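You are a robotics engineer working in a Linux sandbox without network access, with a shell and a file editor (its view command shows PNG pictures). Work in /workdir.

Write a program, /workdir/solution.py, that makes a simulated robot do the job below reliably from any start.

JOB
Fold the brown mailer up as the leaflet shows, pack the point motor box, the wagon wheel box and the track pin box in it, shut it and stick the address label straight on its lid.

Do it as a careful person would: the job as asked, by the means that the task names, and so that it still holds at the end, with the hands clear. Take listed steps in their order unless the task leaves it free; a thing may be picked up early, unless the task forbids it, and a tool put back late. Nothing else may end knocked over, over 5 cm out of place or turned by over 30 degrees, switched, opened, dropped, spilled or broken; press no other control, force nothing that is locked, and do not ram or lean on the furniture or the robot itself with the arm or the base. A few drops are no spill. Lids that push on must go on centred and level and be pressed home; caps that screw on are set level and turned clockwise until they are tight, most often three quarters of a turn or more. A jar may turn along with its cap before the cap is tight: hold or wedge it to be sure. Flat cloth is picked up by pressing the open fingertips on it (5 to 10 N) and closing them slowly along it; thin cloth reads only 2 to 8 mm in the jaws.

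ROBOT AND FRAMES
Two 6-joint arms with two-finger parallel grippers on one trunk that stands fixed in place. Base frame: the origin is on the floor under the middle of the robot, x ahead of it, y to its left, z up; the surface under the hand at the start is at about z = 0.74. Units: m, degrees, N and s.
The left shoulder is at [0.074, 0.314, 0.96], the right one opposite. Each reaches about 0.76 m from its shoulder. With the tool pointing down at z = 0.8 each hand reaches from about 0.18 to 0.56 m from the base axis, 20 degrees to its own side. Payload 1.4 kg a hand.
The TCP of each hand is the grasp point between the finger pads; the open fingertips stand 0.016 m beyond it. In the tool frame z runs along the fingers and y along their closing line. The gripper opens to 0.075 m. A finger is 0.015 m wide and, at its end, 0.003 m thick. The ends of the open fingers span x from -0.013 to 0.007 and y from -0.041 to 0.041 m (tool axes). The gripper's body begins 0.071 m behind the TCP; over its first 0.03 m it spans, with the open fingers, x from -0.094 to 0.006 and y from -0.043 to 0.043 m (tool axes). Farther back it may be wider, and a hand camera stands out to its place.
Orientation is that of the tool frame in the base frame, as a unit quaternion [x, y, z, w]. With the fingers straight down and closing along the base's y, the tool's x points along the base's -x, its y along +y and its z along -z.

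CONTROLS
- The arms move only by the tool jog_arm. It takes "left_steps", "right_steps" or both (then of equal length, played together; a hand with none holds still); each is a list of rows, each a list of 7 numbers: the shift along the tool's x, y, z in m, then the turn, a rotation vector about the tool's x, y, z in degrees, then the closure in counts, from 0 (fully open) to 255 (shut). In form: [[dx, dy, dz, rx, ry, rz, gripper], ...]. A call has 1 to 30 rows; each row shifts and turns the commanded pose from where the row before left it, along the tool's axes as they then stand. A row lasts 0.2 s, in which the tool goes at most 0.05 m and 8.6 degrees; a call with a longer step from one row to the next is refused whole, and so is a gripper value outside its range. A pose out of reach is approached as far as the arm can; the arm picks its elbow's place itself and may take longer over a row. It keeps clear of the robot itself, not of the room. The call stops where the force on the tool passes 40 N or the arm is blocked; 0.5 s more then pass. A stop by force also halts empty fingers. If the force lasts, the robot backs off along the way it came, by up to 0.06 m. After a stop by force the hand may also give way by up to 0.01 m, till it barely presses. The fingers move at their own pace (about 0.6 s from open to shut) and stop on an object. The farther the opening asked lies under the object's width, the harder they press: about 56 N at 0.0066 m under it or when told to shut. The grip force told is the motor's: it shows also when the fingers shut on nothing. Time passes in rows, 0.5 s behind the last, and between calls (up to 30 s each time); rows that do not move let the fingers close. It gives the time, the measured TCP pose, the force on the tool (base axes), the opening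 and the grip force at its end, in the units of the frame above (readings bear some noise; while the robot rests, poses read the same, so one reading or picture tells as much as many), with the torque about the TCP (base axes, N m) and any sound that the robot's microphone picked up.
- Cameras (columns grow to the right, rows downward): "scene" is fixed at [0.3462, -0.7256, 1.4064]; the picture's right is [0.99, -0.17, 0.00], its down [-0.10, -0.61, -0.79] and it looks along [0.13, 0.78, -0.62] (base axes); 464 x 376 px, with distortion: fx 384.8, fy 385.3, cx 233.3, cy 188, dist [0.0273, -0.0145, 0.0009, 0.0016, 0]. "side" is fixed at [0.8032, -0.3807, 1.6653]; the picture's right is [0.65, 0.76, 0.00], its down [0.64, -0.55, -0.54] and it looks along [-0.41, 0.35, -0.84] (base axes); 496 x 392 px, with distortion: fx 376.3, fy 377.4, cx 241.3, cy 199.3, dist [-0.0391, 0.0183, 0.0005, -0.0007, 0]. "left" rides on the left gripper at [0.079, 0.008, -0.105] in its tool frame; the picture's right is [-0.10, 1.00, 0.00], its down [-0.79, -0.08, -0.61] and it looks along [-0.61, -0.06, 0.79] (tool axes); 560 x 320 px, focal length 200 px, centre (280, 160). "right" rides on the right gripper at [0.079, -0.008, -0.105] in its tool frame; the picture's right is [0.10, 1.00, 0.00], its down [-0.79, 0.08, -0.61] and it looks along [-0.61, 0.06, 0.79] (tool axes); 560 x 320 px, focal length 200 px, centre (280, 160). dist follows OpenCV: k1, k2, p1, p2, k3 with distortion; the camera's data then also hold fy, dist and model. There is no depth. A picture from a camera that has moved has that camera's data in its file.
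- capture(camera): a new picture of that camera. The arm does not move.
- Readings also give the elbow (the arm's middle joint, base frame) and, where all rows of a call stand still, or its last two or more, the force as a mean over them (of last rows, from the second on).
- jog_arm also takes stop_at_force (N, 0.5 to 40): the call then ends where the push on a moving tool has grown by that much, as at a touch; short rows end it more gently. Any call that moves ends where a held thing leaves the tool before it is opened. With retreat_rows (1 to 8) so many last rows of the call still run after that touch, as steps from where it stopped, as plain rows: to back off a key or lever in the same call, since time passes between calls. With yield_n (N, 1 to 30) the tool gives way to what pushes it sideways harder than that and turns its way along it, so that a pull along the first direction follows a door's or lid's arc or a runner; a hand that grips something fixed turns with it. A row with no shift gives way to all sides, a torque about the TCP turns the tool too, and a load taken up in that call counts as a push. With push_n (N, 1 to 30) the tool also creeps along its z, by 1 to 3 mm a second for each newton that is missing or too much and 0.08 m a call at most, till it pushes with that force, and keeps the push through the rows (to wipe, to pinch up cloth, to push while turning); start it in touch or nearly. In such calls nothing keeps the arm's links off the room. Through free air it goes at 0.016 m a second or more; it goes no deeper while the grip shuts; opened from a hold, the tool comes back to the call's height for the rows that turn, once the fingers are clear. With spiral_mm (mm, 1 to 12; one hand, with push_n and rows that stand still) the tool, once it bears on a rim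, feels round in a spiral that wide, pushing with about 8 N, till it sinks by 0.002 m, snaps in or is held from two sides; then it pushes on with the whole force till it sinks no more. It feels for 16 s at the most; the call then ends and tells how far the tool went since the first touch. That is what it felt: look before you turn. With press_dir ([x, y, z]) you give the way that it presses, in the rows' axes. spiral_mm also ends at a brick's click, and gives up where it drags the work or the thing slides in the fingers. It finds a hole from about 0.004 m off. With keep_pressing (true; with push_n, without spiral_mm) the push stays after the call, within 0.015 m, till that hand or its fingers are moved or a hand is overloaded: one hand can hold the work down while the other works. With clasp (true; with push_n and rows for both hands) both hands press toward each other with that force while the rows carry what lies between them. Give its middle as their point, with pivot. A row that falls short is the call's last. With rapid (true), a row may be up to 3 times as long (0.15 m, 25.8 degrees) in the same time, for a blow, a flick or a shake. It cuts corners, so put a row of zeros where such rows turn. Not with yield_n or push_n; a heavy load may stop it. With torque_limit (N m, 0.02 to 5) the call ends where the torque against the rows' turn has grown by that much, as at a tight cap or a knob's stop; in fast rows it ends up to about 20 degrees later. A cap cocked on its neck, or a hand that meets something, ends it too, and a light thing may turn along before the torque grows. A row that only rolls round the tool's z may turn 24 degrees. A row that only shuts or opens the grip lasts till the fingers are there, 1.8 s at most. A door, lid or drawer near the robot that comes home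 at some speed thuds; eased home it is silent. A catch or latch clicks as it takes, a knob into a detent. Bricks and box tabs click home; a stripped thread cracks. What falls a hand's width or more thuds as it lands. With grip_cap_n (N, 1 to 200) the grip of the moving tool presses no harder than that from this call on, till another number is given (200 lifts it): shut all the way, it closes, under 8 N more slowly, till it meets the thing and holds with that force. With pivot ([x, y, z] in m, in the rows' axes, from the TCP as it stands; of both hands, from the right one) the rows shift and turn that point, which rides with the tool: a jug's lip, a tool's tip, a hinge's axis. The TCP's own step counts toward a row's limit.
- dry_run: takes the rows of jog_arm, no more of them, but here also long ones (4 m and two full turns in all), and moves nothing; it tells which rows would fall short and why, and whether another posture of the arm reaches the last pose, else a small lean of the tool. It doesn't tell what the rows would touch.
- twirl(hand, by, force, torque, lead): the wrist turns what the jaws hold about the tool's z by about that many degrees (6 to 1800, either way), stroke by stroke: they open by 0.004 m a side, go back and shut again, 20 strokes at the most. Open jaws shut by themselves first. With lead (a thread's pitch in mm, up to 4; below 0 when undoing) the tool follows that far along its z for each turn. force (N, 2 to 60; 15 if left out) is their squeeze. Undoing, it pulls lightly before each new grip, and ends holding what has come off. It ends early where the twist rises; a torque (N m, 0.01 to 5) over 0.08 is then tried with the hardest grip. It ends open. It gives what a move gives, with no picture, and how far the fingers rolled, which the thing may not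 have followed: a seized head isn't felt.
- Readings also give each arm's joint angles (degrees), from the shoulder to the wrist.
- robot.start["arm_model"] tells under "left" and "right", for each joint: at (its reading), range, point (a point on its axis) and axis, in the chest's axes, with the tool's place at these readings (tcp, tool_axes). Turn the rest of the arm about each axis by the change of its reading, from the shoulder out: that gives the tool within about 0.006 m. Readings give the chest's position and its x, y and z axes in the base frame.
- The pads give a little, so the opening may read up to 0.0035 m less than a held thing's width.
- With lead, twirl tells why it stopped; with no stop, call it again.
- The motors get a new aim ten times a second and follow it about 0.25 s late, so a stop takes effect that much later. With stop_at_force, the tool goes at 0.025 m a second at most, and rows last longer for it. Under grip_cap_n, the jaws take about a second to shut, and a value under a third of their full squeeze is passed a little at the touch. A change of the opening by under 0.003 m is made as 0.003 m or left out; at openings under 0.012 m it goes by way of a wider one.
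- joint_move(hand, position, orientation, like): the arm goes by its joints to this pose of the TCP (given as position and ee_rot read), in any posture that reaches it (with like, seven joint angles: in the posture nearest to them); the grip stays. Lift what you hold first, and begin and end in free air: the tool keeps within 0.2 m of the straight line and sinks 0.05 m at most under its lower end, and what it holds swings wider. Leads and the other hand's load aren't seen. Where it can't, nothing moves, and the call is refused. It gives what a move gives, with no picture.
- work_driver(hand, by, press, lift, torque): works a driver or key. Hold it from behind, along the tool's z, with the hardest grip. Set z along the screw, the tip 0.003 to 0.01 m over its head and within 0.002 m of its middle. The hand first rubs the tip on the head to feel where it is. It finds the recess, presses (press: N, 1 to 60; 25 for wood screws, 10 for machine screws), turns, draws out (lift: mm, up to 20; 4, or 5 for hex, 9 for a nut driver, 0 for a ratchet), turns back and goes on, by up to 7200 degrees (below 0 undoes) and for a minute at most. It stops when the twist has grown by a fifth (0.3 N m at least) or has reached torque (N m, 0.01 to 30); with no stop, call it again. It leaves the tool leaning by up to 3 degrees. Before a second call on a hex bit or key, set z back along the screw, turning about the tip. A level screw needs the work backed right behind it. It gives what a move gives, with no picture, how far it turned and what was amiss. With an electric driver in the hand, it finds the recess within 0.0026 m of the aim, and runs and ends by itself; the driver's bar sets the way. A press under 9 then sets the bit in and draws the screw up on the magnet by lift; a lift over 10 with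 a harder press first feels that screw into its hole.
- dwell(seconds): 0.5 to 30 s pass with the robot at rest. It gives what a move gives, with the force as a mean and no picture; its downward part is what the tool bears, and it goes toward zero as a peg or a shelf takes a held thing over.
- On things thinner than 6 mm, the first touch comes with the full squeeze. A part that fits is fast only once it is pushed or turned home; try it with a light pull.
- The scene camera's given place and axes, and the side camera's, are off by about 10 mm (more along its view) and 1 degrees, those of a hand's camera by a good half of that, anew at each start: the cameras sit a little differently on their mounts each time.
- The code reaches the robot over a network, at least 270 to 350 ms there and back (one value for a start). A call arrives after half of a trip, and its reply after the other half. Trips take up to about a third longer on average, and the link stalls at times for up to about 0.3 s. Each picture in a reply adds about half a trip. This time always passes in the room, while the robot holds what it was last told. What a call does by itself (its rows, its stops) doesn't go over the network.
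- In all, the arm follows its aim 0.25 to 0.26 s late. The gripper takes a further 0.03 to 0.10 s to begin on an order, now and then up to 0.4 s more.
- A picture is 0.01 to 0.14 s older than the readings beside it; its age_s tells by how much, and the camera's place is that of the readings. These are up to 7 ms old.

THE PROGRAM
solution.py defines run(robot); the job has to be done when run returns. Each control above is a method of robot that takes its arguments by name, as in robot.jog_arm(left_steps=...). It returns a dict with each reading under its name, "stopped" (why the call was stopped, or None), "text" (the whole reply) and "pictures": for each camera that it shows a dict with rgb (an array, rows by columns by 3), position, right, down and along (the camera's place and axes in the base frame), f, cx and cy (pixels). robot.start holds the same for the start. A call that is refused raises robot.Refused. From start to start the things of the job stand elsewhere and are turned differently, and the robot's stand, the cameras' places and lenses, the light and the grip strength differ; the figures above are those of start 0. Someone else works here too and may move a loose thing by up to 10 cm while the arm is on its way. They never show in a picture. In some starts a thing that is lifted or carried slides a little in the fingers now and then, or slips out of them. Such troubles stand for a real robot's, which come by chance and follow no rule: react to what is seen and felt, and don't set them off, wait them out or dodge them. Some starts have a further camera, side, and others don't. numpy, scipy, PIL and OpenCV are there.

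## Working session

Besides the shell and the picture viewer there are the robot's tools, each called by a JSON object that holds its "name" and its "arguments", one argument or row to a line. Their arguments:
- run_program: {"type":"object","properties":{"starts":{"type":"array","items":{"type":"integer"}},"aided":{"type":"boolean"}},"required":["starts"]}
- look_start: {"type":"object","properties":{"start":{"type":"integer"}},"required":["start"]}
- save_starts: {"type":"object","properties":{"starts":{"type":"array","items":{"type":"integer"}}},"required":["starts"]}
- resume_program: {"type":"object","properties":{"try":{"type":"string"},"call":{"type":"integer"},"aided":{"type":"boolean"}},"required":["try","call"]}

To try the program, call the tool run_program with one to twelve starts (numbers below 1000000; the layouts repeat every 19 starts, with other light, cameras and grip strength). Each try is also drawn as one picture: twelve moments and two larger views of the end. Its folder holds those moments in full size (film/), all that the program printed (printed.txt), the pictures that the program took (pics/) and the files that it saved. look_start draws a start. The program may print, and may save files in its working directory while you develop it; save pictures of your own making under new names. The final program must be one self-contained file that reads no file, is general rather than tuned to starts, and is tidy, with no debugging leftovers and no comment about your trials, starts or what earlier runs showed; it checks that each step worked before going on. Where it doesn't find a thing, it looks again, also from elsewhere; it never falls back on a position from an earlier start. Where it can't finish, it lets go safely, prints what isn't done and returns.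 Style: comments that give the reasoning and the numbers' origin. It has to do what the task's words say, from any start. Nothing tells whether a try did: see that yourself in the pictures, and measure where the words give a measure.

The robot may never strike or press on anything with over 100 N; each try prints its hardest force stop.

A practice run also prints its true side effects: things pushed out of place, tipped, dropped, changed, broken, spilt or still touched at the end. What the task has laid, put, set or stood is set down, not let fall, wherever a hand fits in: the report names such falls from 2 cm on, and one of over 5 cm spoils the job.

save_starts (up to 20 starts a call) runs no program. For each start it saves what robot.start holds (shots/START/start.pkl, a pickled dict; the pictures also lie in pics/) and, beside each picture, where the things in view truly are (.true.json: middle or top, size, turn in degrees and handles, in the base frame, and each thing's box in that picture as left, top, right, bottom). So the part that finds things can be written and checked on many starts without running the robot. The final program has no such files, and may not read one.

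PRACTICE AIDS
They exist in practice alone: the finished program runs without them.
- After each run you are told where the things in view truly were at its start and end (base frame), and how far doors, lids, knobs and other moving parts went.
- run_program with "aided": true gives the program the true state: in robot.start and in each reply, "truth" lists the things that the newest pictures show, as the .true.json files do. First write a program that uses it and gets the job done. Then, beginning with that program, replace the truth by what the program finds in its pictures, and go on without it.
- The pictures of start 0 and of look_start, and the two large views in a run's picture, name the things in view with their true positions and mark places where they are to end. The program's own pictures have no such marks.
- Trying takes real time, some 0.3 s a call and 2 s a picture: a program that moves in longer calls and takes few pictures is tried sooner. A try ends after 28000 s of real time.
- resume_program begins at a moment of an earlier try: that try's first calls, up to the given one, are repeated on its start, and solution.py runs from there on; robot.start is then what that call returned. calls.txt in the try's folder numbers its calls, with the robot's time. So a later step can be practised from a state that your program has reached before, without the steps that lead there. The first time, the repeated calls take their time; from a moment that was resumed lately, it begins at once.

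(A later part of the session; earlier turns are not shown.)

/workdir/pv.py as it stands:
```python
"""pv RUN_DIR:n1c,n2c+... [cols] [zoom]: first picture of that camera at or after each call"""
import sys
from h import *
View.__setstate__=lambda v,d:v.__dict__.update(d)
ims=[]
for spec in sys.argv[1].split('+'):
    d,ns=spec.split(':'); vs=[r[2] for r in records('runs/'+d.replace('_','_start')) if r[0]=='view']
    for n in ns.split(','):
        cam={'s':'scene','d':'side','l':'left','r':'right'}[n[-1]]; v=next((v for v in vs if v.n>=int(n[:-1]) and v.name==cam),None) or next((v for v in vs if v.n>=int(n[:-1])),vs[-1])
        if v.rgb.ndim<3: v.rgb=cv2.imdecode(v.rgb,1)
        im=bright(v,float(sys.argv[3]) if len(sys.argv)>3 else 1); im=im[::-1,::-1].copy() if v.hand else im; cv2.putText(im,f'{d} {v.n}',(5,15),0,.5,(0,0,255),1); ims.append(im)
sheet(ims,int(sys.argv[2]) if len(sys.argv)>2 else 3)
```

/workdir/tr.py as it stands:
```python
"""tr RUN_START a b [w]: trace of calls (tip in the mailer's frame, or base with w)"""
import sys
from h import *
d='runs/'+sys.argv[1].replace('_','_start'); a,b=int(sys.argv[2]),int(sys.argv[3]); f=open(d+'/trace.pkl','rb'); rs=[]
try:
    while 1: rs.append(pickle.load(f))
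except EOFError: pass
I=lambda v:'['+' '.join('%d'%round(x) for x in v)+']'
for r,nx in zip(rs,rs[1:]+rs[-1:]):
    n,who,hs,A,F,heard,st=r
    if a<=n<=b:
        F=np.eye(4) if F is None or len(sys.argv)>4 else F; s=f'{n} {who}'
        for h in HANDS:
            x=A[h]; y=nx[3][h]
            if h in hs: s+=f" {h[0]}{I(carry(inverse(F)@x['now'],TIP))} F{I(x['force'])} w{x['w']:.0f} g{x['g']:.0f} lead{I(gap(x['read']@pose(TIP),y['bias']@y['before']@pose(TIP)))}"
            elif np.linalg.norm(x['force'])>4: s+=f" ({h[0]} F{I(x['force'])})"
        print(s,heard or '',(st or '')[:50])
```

```bash
cd /workdir; python3 tr.py 095_65 532 598 | cut -c1-140; python3 pv.py 095_65:544s,544d,558l,559s,563l,564d,596l,597s,598d 3 1
```

```text
532 travel:129 approach:164 (l F[0 3 14]) r[83 -90 84] F[-2 -1 0] w22 g0 lead[-2 0 0 0 0 0]  
534 approach:170 stroke:219 (l F[1 4 14]) r[83 -90 82] F[1 -1 0] w22 g0 lead[-2 0 1 0 0 0]  
535 settle:380 approach:171 (l F[0 4 13]) r[79 -91 82] F[2 0 0] w22 g0 lead[0 1 2 1 0 0]  
536 settle:380 approach:171 (l F[1 4 13]) r[81 -90 83] F[-1 -1 0] w22 g0 lead[-1 1 2 1 0 0]  
537 stroke:221 hold_back_up:127 (l F[0 3 14]) r[84 -89 50] F[-1 -1 0] w22 g0 lead[-1 0 -1 0 0 0]  
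538 settle:380 stroke:222 (l F[0 4 13]) r[83 -90 45] F[-2 0 0] w22 g0 lead[-1 0 0 0 0 0]  
539 settle:380 stroke:222 (l F[1 3 13]) r[84 -90 46] F[-1 0 0] w22 g0 lead[-2 0 1 0 0 0]  
540 settle:380 stroke:222 (l F[0 4 13]) r[82 -90 45] F[1 0 0] w22 g0 lead[0 0 2 0 0 0]  
541 grasp:383 pinch:387 (l F[1 3 13]) r[82 -90 45] F[0 0 0] w2 g60 lead[-1 0 2 0 0 0]  
542 stroke:225 hold_back_up:127 (l F[0 2 11]) r[31 -91 45] F[-1 -1 2] w2 g59 lead[2 1 4 0 -1 -1]  
543 lift:231 hold_back_up:128 l[-15 152 30] F[0 0 -1] w0 g45 lead[1 1 1 0 0 0]  
546 travel:129 approach:164 l[-14 242 24] F[0 0 0] w30 g0 lead[-1 1 0 0 0 -1]  
548 approach:170 lift_side:40 l[-15 244 24] F[-1 0 0] w30 g0 lead[0 0 0 1 0 0]  
549 lift_side:41 fold_side:175 r[37 -95 46] F[1 1 0] w2 g59 lead[0 3 4 1 0 0]  
550 lift_side:42 fold_side:175 l[-15 224 28] F[1 2 -1] w30 g1 lead[0 -3 3 0 0 0]  
551 lift_side:43 fold_side:175 r[38 -89 48] F[-1 -2 2] w2 g59 lead[-1 2 1 0 0 0]  
552 lift_side:44 fold_side:175 l[-16 202 57] F[0 2 0] w30 g1 lead[1 -4 4 -1 0 0]  
553 grasp:383 pinch:387 l[-16 199 59] F[1 0 0] w2 g59 lead[1 -1 2 0 0 1]  
554 lift_side:46 fold_side:175 l[-20 82 128] F[2 3 1] w2 g59 lead[5 -4 2 0 -1 -2] (r F[-3 -2 7])  
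555 lift_side:47 fold_side:175 l[-23 164 106] F[1 0 1] w2 g59 lead[8 -1 4 0 -2 1]  
556 grasp:383 release:236 l[-16 163 108] F[0 0 0] w25 g0 lead[1 0 2 0 0 0]  
557 release:237 lift_side:49 l[-29 174 137] F[0 0 -1] w25 g0 lead[-1 0 3 0 0 0]  
562 travel:129 approach:164 l[-12 231 37] F[1 0 1] w45 g0 lead[-1 -1 1 0 0 0]  
567 approach:170 roll_side:86 l[-13 230 36] F[0 0 0] w45 g0 lead[0 0 2 0 0 0]  
568 settle:380 approach:171 l[-13 231 37] F[1 1 -1] w45 g0 lead[0 -1 3 0 0 0]  
569 settle:380 approach:171 l[-12 230 38] F[0 0 0] w45 g0 lead[0 -2 3 0 0 0]  
570 settle:380 approach:171 l[-13 230 38] F[1 0 -2] w45 g0 lead[0 -1 3 0 0 0]  
571 roll_side:87 fold_side:179 l[-12 60 49] F[0 1 2] w70 g0 lead[-3 0 -2 0 0 -1]  
572 roll_side:89 fold_side:179 l[-12 70 23] F[1 0 3] w44 g0 lead[-3 2 -2 1 0 0]  
573 roll_side:90 fold_side:179 l[-12 87 17] F[0 0 1] w9 g1 lead[-3 1 1 0 0 0]  
574 grasp:383 roll_side:91 l[-13 88 17] F[0 0 2] w9 g20 lead[-1 0 1 0 0 0]  
575 grasp:383 roll_side:93 l[-13 88 17] F[0 -1 1] w16 g0 lead[-2 1 1 0 0 0]  
576 seat_wall:149 fold_side:181 l[8 94 27] F[0 0 -2] w16 g2 lead[5 -5 6 -1 -2 0]  
577 settle:380 seat_wall:150 l[12 94 28] F[-1 1 -3] w16 g2 lead[7 -9 8 -2 -2 0]  
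578 settle:380 seat_wall:150 l[14 91 31] F[-1 2 -1] w16 g2 lead[7 -10 8 -2 -2 0]  
579 grasp:383 seat_wall:151 l[15 91 31] F[-1 2 0] w10 g12 lead[6 -11 8 -3 -2 0]  
580 seat_wall:152 fold_side:181 l[15 87 22] F[-2 3 5] w10 g11 lead[7 -7 5 -2 -2 1] (r F[3 -3 -1])  
581 bear:344 seat_wall:153 l[15 87 21] F[-7 4 12] w10 g10 lead[7 -6 3 -2 -2 1]  
582 grasp:383 seat_wall:159 l[15 87 21] F[-6 5 12] w9 g36 lead[6 -6 3 -3 -2 2] (r F[4 -3 -2])  
583 seat_wall:157 fold_side:181 l[15 86 21] F[-7 7 16] w9 g36 lead[6 -6 2 -3 -2 2] (r F[5 -4 -1])  
584 seat_wall:157 fold_side:181 l[16 87 20] F[-9 6 19] w9 g36 lead[6 -7 1 -3 -2 3] (r F[5 -4 -3])  
585 seat_wall:157 fold_side:181 l[16 86 20] F[-10 9 24] w9 g36 lead[6 -6 1 -3 -2 3] (r F[5 -3 -3])  
586 grasp:383 seat_wall:159 l[16 86 20] F[-10 8 24] w9 g36 lead[6 -6 1 -4 -2 3] (r F[5 -4 -2])  
587 grasp:383 seat_wall:159 l[16 86 20] F[-9 8 23] w9 g36 lead[5 -6 1 -4 -2 3] (r F[5 -3 -3])  
588 seat_wall:157 fold_side:181 l[17 86 19] F[-11 8 26] w9 g35 lead[5 -6 0 -4 -2 3] (r F[5 -4 -3])  
589 seat_wall:157 fold_side:181 l[17 86 19] F[-11 7 28] w9 g36 lead[5 -6 -1 -4 -2 3] (r F[6 -5 -3])  
590 grasp:383 seat_wall:159 l[17 86 19] F[-12 8 28] w9 g41 lead[5 -6 -1 -4 -2 3] (r F[6 -4 -4])  
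591 grasp:383 seat_wall:159 l[17 85 19] F[-10 8 27] w9 g40 lead[5 -6 -1 -4 -1 3] (r F[6 -3 -3])  
592 seat_wall:157 fold_side:181 l[17 85 18] F[-12 9 30] w9 g41 lead[5 -5 -1 -4 -1 3] (r F[6 -4 -4])  
593 grasp:383 seat_wall:159 l[17 85 18] F[-12 9 31] w9 g40 lead[5 -5 -2 -3 -1 3] (r F[6 -4 -4])  
594 seat_wall:161 fold_side:181 l[18 86 30] F[0 0 -1] w23 g2 lead[4 -6 6 -2 -1 0]  
595 seat_wall:162 fold_side:181 l[20 83 111] F[0 1 0] w31 g0 lead[-2 0 1 0 0 0]  
```

View /workdir/v/a.png

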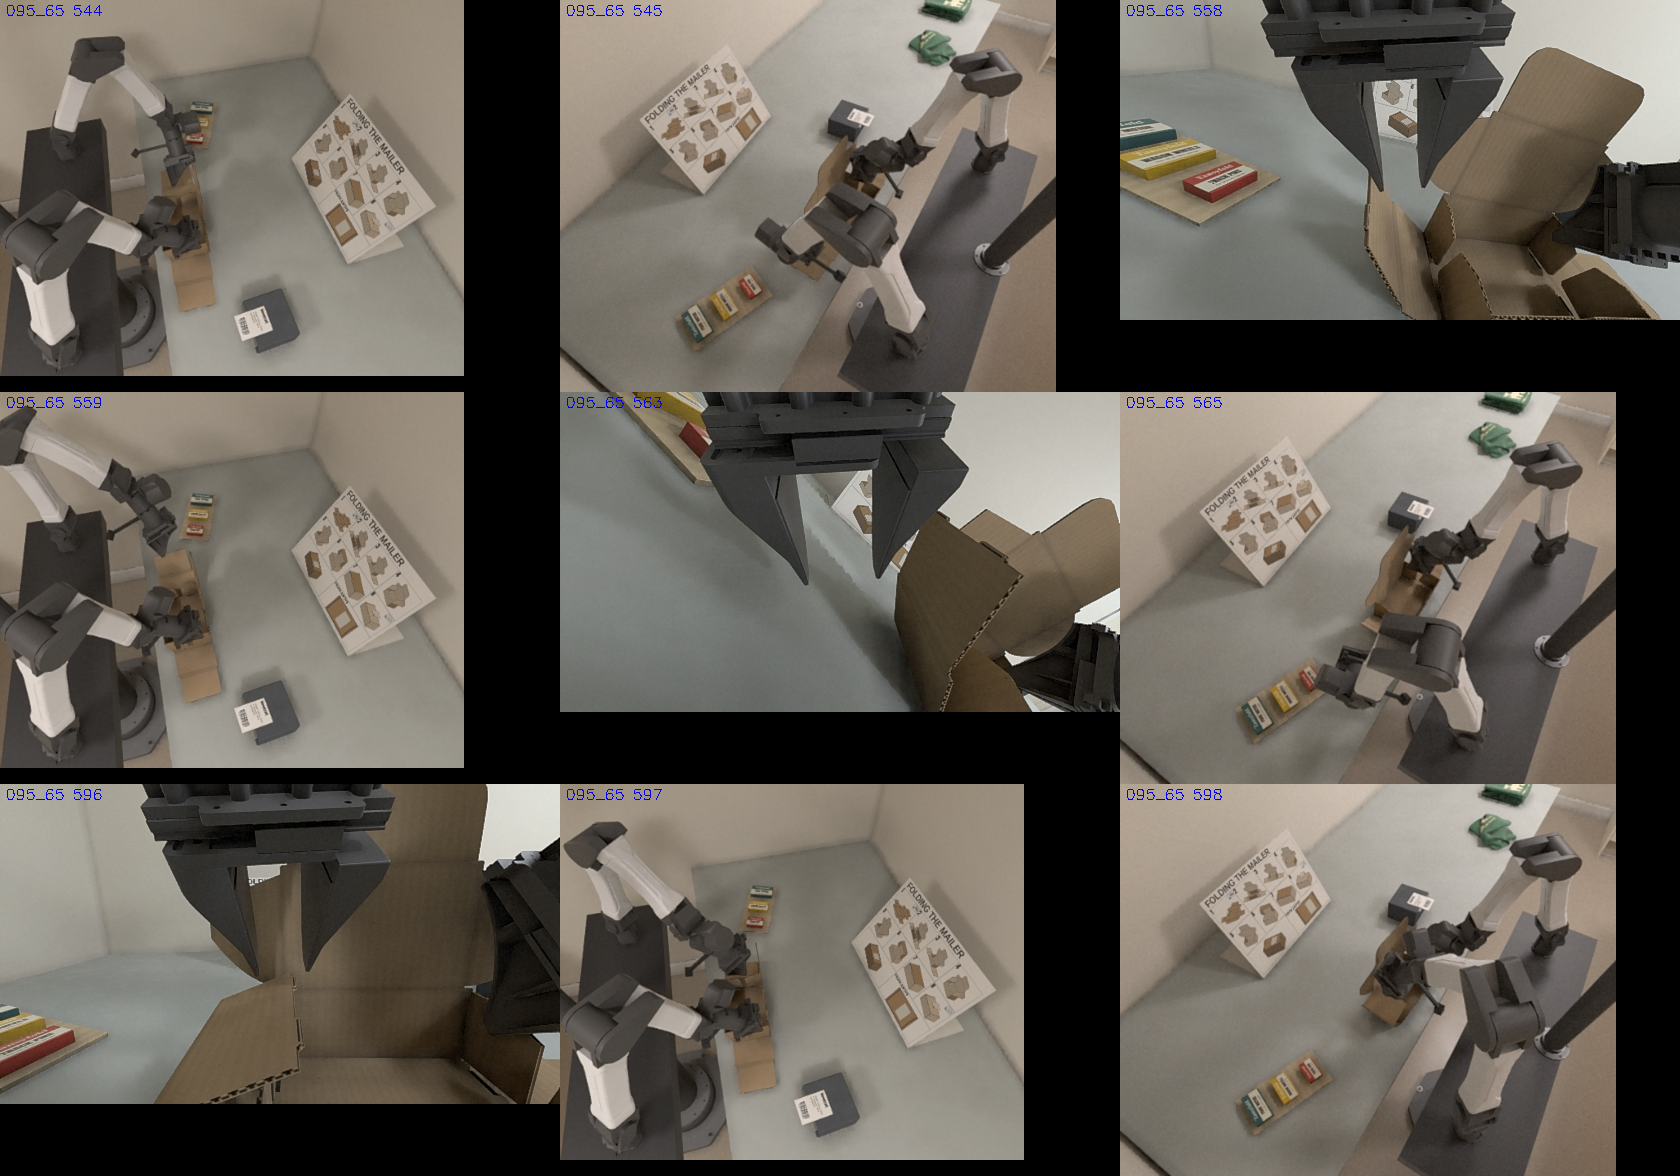

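```bash
cd /workdir; for d in runs/09[45]_start*; do echo "${d: -2}: $(grep -B1 'CHECK front' $d/log.txt | head -1 | sed 's/.*front=/f=/') | $(grep -B1 'CHECK twisted' $d/log.txt | head -1 | sed 's/.*front=/f=/') | $(sed -n '/CHECK twisted/,/CHECK left/p' $d/log.txt | grep -m1 lift_side | grep -o 'TILT[0-9]*') clicks $(sed -n '/CHECK twisted/,/CHECK left/p' $d/log.txt | grep -c 'check')"; done; ./lg 095_72 tuck last 30 | cut -c1-170;  python3 tr.py 095_72 734 783 | cut -c1-140
```

```text
44: f=90/90 LFear=-21/-22 RFear=-22/-22 | f=88/89 RFear=89/90 | TILT2 clicks 1
46: f=91/92 LFear=-10/-36 RFear=-35/-36 | f=90/91 RFear=89/90 | TILT2 clicks 1
47: f=90/90 LFear=-21/-21 RFear=-21/-21 | f=88/88 RFear=91/89 | TILT3 clicks 2
48: f=90/91 LFear=-4/-25 RFear=-24/-25 |  |  clicks 0
49: f=90/91 LFear=-20/-25 RFear=-25/-25 | f=89/90 RFear=91/90 | TILT2 clicks 1
50: f=89/90 LFear=-0/-21 RFear=-20/-21 | f=87/89 RFear=88/89 |  clicks 1
51: f=92/93 LFear=-42/-36 RFear=-35/-36 | f=91/92 RFear=89/89 | TILT3 clicks 2
52: f=92/94 LFear=-37/-37 RFear=-37/-37 | f=91/91 RFear=90/89 | TILT2 clicks 1
53: f=91/92 LFear=-34/-33 RFear=-31/-33 | f=90/91 RFear=90/89 | TILT2 clicks 1
54: f=90/91 LFear=-25/-25 RFear=-25/-25 | f=89/90 RFear=88/89 | TILT3 clicks 1
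55: f=92/93 LFear=-36/-36 Lwing=0/-10 RFear=-2/-36 | f=90/91 RFear=88/89 | TILT3 clicks 2
56: f=90/90 LFear=-22/-21 RFear=-21/-21 | f=89/90 RFear=89/89 | TILT2 clicks 2
57: f=90/91 LFear=0/-26 RFear=-26/-26 | f=89/90 RFear=89/89 | TILT3 clicks 1
58: f=91/91 LFear=0 RFear=-27/-28 | f=89/90 RFear=88/89 | TILT7 clicks 1
59: f=90/91 LFear=-23/-24 RFear=-22/-24 | f=89/90 RFear=89/90 | TILT2 clicks 1
60: f=90/91 LFear=0/-29 RFear=-28/-29 | f=89/90 RFear=89/89 |  clicks 1
61: f=90/88 LFear=-20/-18 RFear=-20/-18 | f=87/88 RFear=90/90 | TILT2 clicks 1
62:  |  |  clicks 0
64: f=92/92 LFear=-30/-32 RFear=-31/-32 | f=90/91 RFear=88/89 | TILT3 clicks 1
65: f=93/94 LFear=-2/-37 RFear=-36/-37 | f=79/80 RFear=92/90 | TILT5 clicks 7
67: f=92/93 LFear=-36/-35 RFear=-33/-35 | f=91/92 RFear=90/90 | TILT3 clicks 1
72: f=90/91 LFear=-18/-26 RFear=-26/-26 | f=90/91 RFear=89/89 | TILT4 clicks 1
73: f=92/93 LFear=-42/-37 RFear=-36/-37 | f=91/92 RFear=88/89 | TILT2 clicks 1
74: f=87/88 LFear=-20/-21 RFear=-22/-21 | f=88/89 RFear=88/90 | TILT4 clicks 1
CHECK tuck 733 1467s cpu72 [476 -11] -2
[736] approach 1v 0.95/131 moved[-3.4 -0.8 0 ] e[-1 2 -1]
[742] approach 2v 0.74/111 moved[2.6 -0.7 -1 ] e[2 2 -1]
[749] look 4v 0.72/263 e[1 1 0] lid=56/54 tuck=84/84
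 steer 0 48.8 [8.3 0.7 3.3] [-23.9 11.8]
[754] look 4v 0.57/222 moved[4.1 0.1 -1.1] e[1 1 0] lid=44/54 tuck=104/102
 steer 0 58.0 [16.2 -0.7 2.1] [-2 24.6]
[759] look 4v 0.66/305 e[1 2 0] lid=52/51 tuck=121/127
 steer 0 52.9 [10.7 -2.6 0.9] [15.8 2.7]
[764] look 4v 0.68/297 e[1 0 0] lid=56/55 tuck=121/135
 steer 0 47.7 [11 -4.3 -2.3] [15.1 -4.9]
[769] look 4v 0.68/285 e[1 1 -0] lid=59/58 tuck=115/138
 steer 0 43.9 [17.6 -4.7 -4.1] [8.6 -9 ]
[774] look 4v 0.72/264 moved[0.3 -3.5 0.8] e[1 2 -0] lid=57/56 tuck=116/143
 LAG 780 left [13 -13 11 -4 -3 -1] [0 1 13] [34 48 61 53 83 33]
[784] approach LOST {'Rinner': 85, 'lid': 21, 'Rwing': 51, 'Lwing': 50, 'tuck': 172}
 !! shutting the lid: the mailer is not to be seen in the shape expected
[791] check LOST {'lid': 0, 'Rwing': 50, 'Lwing': 50, 'tuck': 103}
 !! shutting the lid: the mailer is not to be seen in the shape expected
[795] check LOST {'lid': 0, 'Lwing': 50, 'tuck': 103}
 !! shutting the lid: the mailer is not to be seen in the shape expected
[799] check LOST {'lid': 0, 'Lwing': 50, 'tuck': 103}
 !! shutting the lid: the mailer is not to be seen in the shape expected
[803] check LOST {'lid': 0, 'Lwing': 50, 'tuck': 103}
 !! shutting the lid: the mailer is not to be seen in the shape expected
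lib.Defeat: shutting the lid

734 travel:129 travel:125 l[-169 375 215] F[0 -1 0] w25 g0 lead[2 1 -4 -1 0 -1]  
735 travel:129 approach:164 r[71 -21 94] F[-3 -1 0] w0 g41 lead[0 2 0 0 0 0]  
737 approach:170 tuck_in:151 r[70 -22 91] F[4 1 0] w0 g42 lead[1 3 2 0 0 0]  
738 settle:380 approach:171 r[71 -19 94] F[3 0 0] w0 g41 lead[1 3 3 0 0 0]  
739 tuck_in:152 close:203 r[60 -18 67] F[-1 -1 0] w0 g42 lead[-1 2 3 0 0 0]  
740 travel:129 approach:164 l[-26 20 191] F[1 0 1] w58 g0 lead[1 -5 1 -1 0 0]  
743 approach:170 tuck_in:155 l[-26 20 191] F[-1 0 0] w58 g0 lead[0 -4 1 -1 0 -1]  
744 settle:380 approach:171 l[-25 15 192] F[-3 1 -1] w58 g0 lead[0 -4 2 -1 0 -1]  
745 tuck_in:158 close:203 l[-34 16 112] F[-1 0 2] w69 g1 lead[7 -7 6 -1 -2 -1]  
750 tuck_in:148 tuck_in:161 l[-19 17 114] F[-1 -1 2] w52 g0 lead[11 -7 9 -1 -3 0]  
755 tuck_in:148 tuck_in:161 l[-5 14 108] F[0 -1 0] w55 g0 lead[6 -5 8 -1 -2 0]  
760 tuck_in:148 tuck_in:166 l[-12 10 100] F[0 0 3] w40 g3 lead[-8 -2 -4 0 2 0]  
765 tuck_in:148 tuck_in:166 l[-10 9 97] F[-1 0 5] w37 g2 lead[-10 -3 -4 -1 2 -1]  
770 tuck_in:148 tuck_in:166 l[-2 7 96] F[0 0 3] w37 g3 lead[-12 -1 -6 0 3 0]  
775 tuck_in:169 close:203 r[76 -78 114] F[1 0 1] w0 g42 lead[0 2 0 0 0 0]  
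776 tuck_in:170 close:203 l[-40 13 99] F[-1 1 2] w75 g0 lead[-10 -3 -2 -1 2 0]  
777 travel:129 park:158 r[-145 -358 208] F[1 -1 0] w0 g42 lead[2 -1 2 0 0 0]  
778 tuck_in:174 close:203 l[-38 10 94] F[-2 4 21] w75 g0 lead[-18 0 -12 0 5 0]  
779 lift:231 tuck_in:176 l[-39 9 114] F[-1 0 0] w75 g0 lead[1 -5 5 -1 -1 0]  
780 travel:129 approach:164 l[-24 -14 123] F[0 1 13] w8 g50 lead[-13 14 -12 4 3 1]  
```

```bash
cd /workdir; python3 pv.py 095_72:751l,752s,756l,757s,761l,762s,771l,772s,773d 3 1; grep -h -A14 "CHECK tuck" runs/095_start{57,60,64}/log.txt | grep -E "look|CHECK" | sed 's/moved\[[^]]*\]//' | cut -c1-90; cat src/c_mailer.py | sed -n 3,45p
```

```text
CHECK tuck 716 1444s cpu89 [465.  -7.] -1
[731] look 3v 0.77/381  e[ 2.  2. -0.]  lid=55/55 tuck=82/82
[736] look 4v 0.77/466  e[ 1.  3. -1.]  lid=56/54 tuck=103/103
[740] look 3v 0.82/408  e[ 2.  2. -1.]  lid=46/45 tuck=116/117 Rinner=90/85
[745] look 4v 0.72/421  e[ 1.  3. -1.]  lid=62/62 tuck=113/124 Rinner=90/85
CHECK tuck 812 1491s cpu77 [476. -11.] 0
[831] look 4v 0.80/295  e[ 1.  2. -0.]  lid=56/54 tuck=83/83
[836] look 4v 0.70/246  e[-1.  2.  0.]  lid=41/53 tuck=113/101
[841] look 4v 0.78/346  e[ 0.  2. -0.]  lid=69/67 tuck=105/107
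CHECK shut 861 1591s cpu85 [484. -11.] -2
CHECK stuck 925 1711s cpu89 [483. -14.] -2
CHECK tuck 753 1475s cpu81 [477. -18.] -4
[771] look 3v 0.74/359  e[ 3. -2. -0.]  lid=53/53 tuck=84/84
[776] look 4v 0.80/459  e[ 1. -1.  0.]  lid=54/53 tuck=111/112 Rinner=90/85
[781] look 4v 0.67/363  e[ 3. -1. -0.]  lid=45/43 tuck=111/122 Rinner=90/85
[786] look 4v 0.71/365  e[ 2. -2. -0.]  lid=42/41 tuck=125/130 Rinner=90/85
[791] look 4v 0.78/422  e[ 1. -2. -0.]  lid=55/54 tuck=107/135 Rinner=90/85
[812] look 4v 0.68/378  e[ 2. -2. -0.]  lid=42/42 tuck=102/102 Rinner=90/85
# ---------------------------------------------------------------- the mailer

# The mailer's frame lies on the table under the middle of its floor: x runs from the front wall
# to the lid, y to the left. The blank's measures are taken from pictures of it lying flat.
CARD = 3.0
HALF_X, HALF_Y = 56.5, 93.3         # the floor, crease to crease
WALL = 73.2                         # height of a wall, crease to crease
EAR_Y, LID_Y, LID = 90.0, 82.0, 110.0
TOP = 76.0                          # height of the shut lid's upper face
STRIP, INNER = 6.8, 71.0            # the top and the inner leaf of a side wall


def mirrored(half):
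    return half + [(x, -y) for x, y in half[::-1]]


def blank():
    """Panels as name: (parent, point on the crease, crease axis, convex outline), parents first.

    Floor and back wall share a crease that always lies on the table, so both count their angle from the table.
    """
    mid, back, top = CARD / 2, HALF_X + WALL, HALF_Y + WALL
    panels = {"floor": (None, (HALF_X, 0, 0), (0, 1, 0), mirrored([(-HALF_X, HALF_Y), (HALF_X, HALF_Y)])),
              "front": ("floor", (-HALF_X, 0, mid), (0, 1, 0), mirrored([(-129.1, EAR_Y), (-HALF_X, EAR_Y)])),
              "back": (None, (HALF_X, 0, mid), (0, -1, 0), mirrored([(HALF_X, EAR_Y), (back, EAR_Y)])),
              "lid": ("back", (back, 0, mid), (0, -1, 0), mirrored([(back, LID_Y), (back + LID, LID_Y)])),
              "tuck": ("lid", (back + LID, 0, mid), (0, -1, 0),
                       mirrored([(back + LID, 77.4), (290, 77.4), (302.6, 72.3), (307.9, 59.5)]))}
    ear = [(60.5, EAR_Y), (60.5, 142.1), (111.5, 142.1), (126.3, 118), (127.3, EAR_Y)]
    wing = [(133, LID_Y), (138, 100), (151, 121.5), (165, 134.5), (181, 146), (211, 146), (234, LID_Y)]
    for hand, s in SIDE.items():
        for name, parent, y, outline in (
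                ("front ear", "front", EAR_Y, [(-x, y) for x, y in ear]),
                ("back ear", "back", EAR_Y, ear),
                ("outer", "floor", HALF_Y, [(-58, HALF_Y), (-58, top), (58, top), (58, HALF_Y)]),
                ("top", hand + " outer", top, [(-53, top), (-53, top + STRIP), (53, top + STRIP), (53, top)]),
                ("inner", hand + " top", top + STRIP, [(-52.7, top + STRIP), (-51.8, top + STRIP + INNER),
                                                       (51.8, top + STRIP + INNER), (52.7, top + STRIP)]),
                ("wing", "lid", LID_Y, wing)):
            panels[f"{hand} {name}"] = (parent, (0, s * y, mid), (s, 0, 0), [(a, s * b) for a, b in outline])
    # Outlines run anticlockwise, so that an edge's outward normal lies to its right.
    return {n: (p, np.array(c, float), a,
                cv2.convexHull(np.array(o, np.float32))[:, 0].astype(float)) for n, (p, c, a, o) in panels.items()}
```

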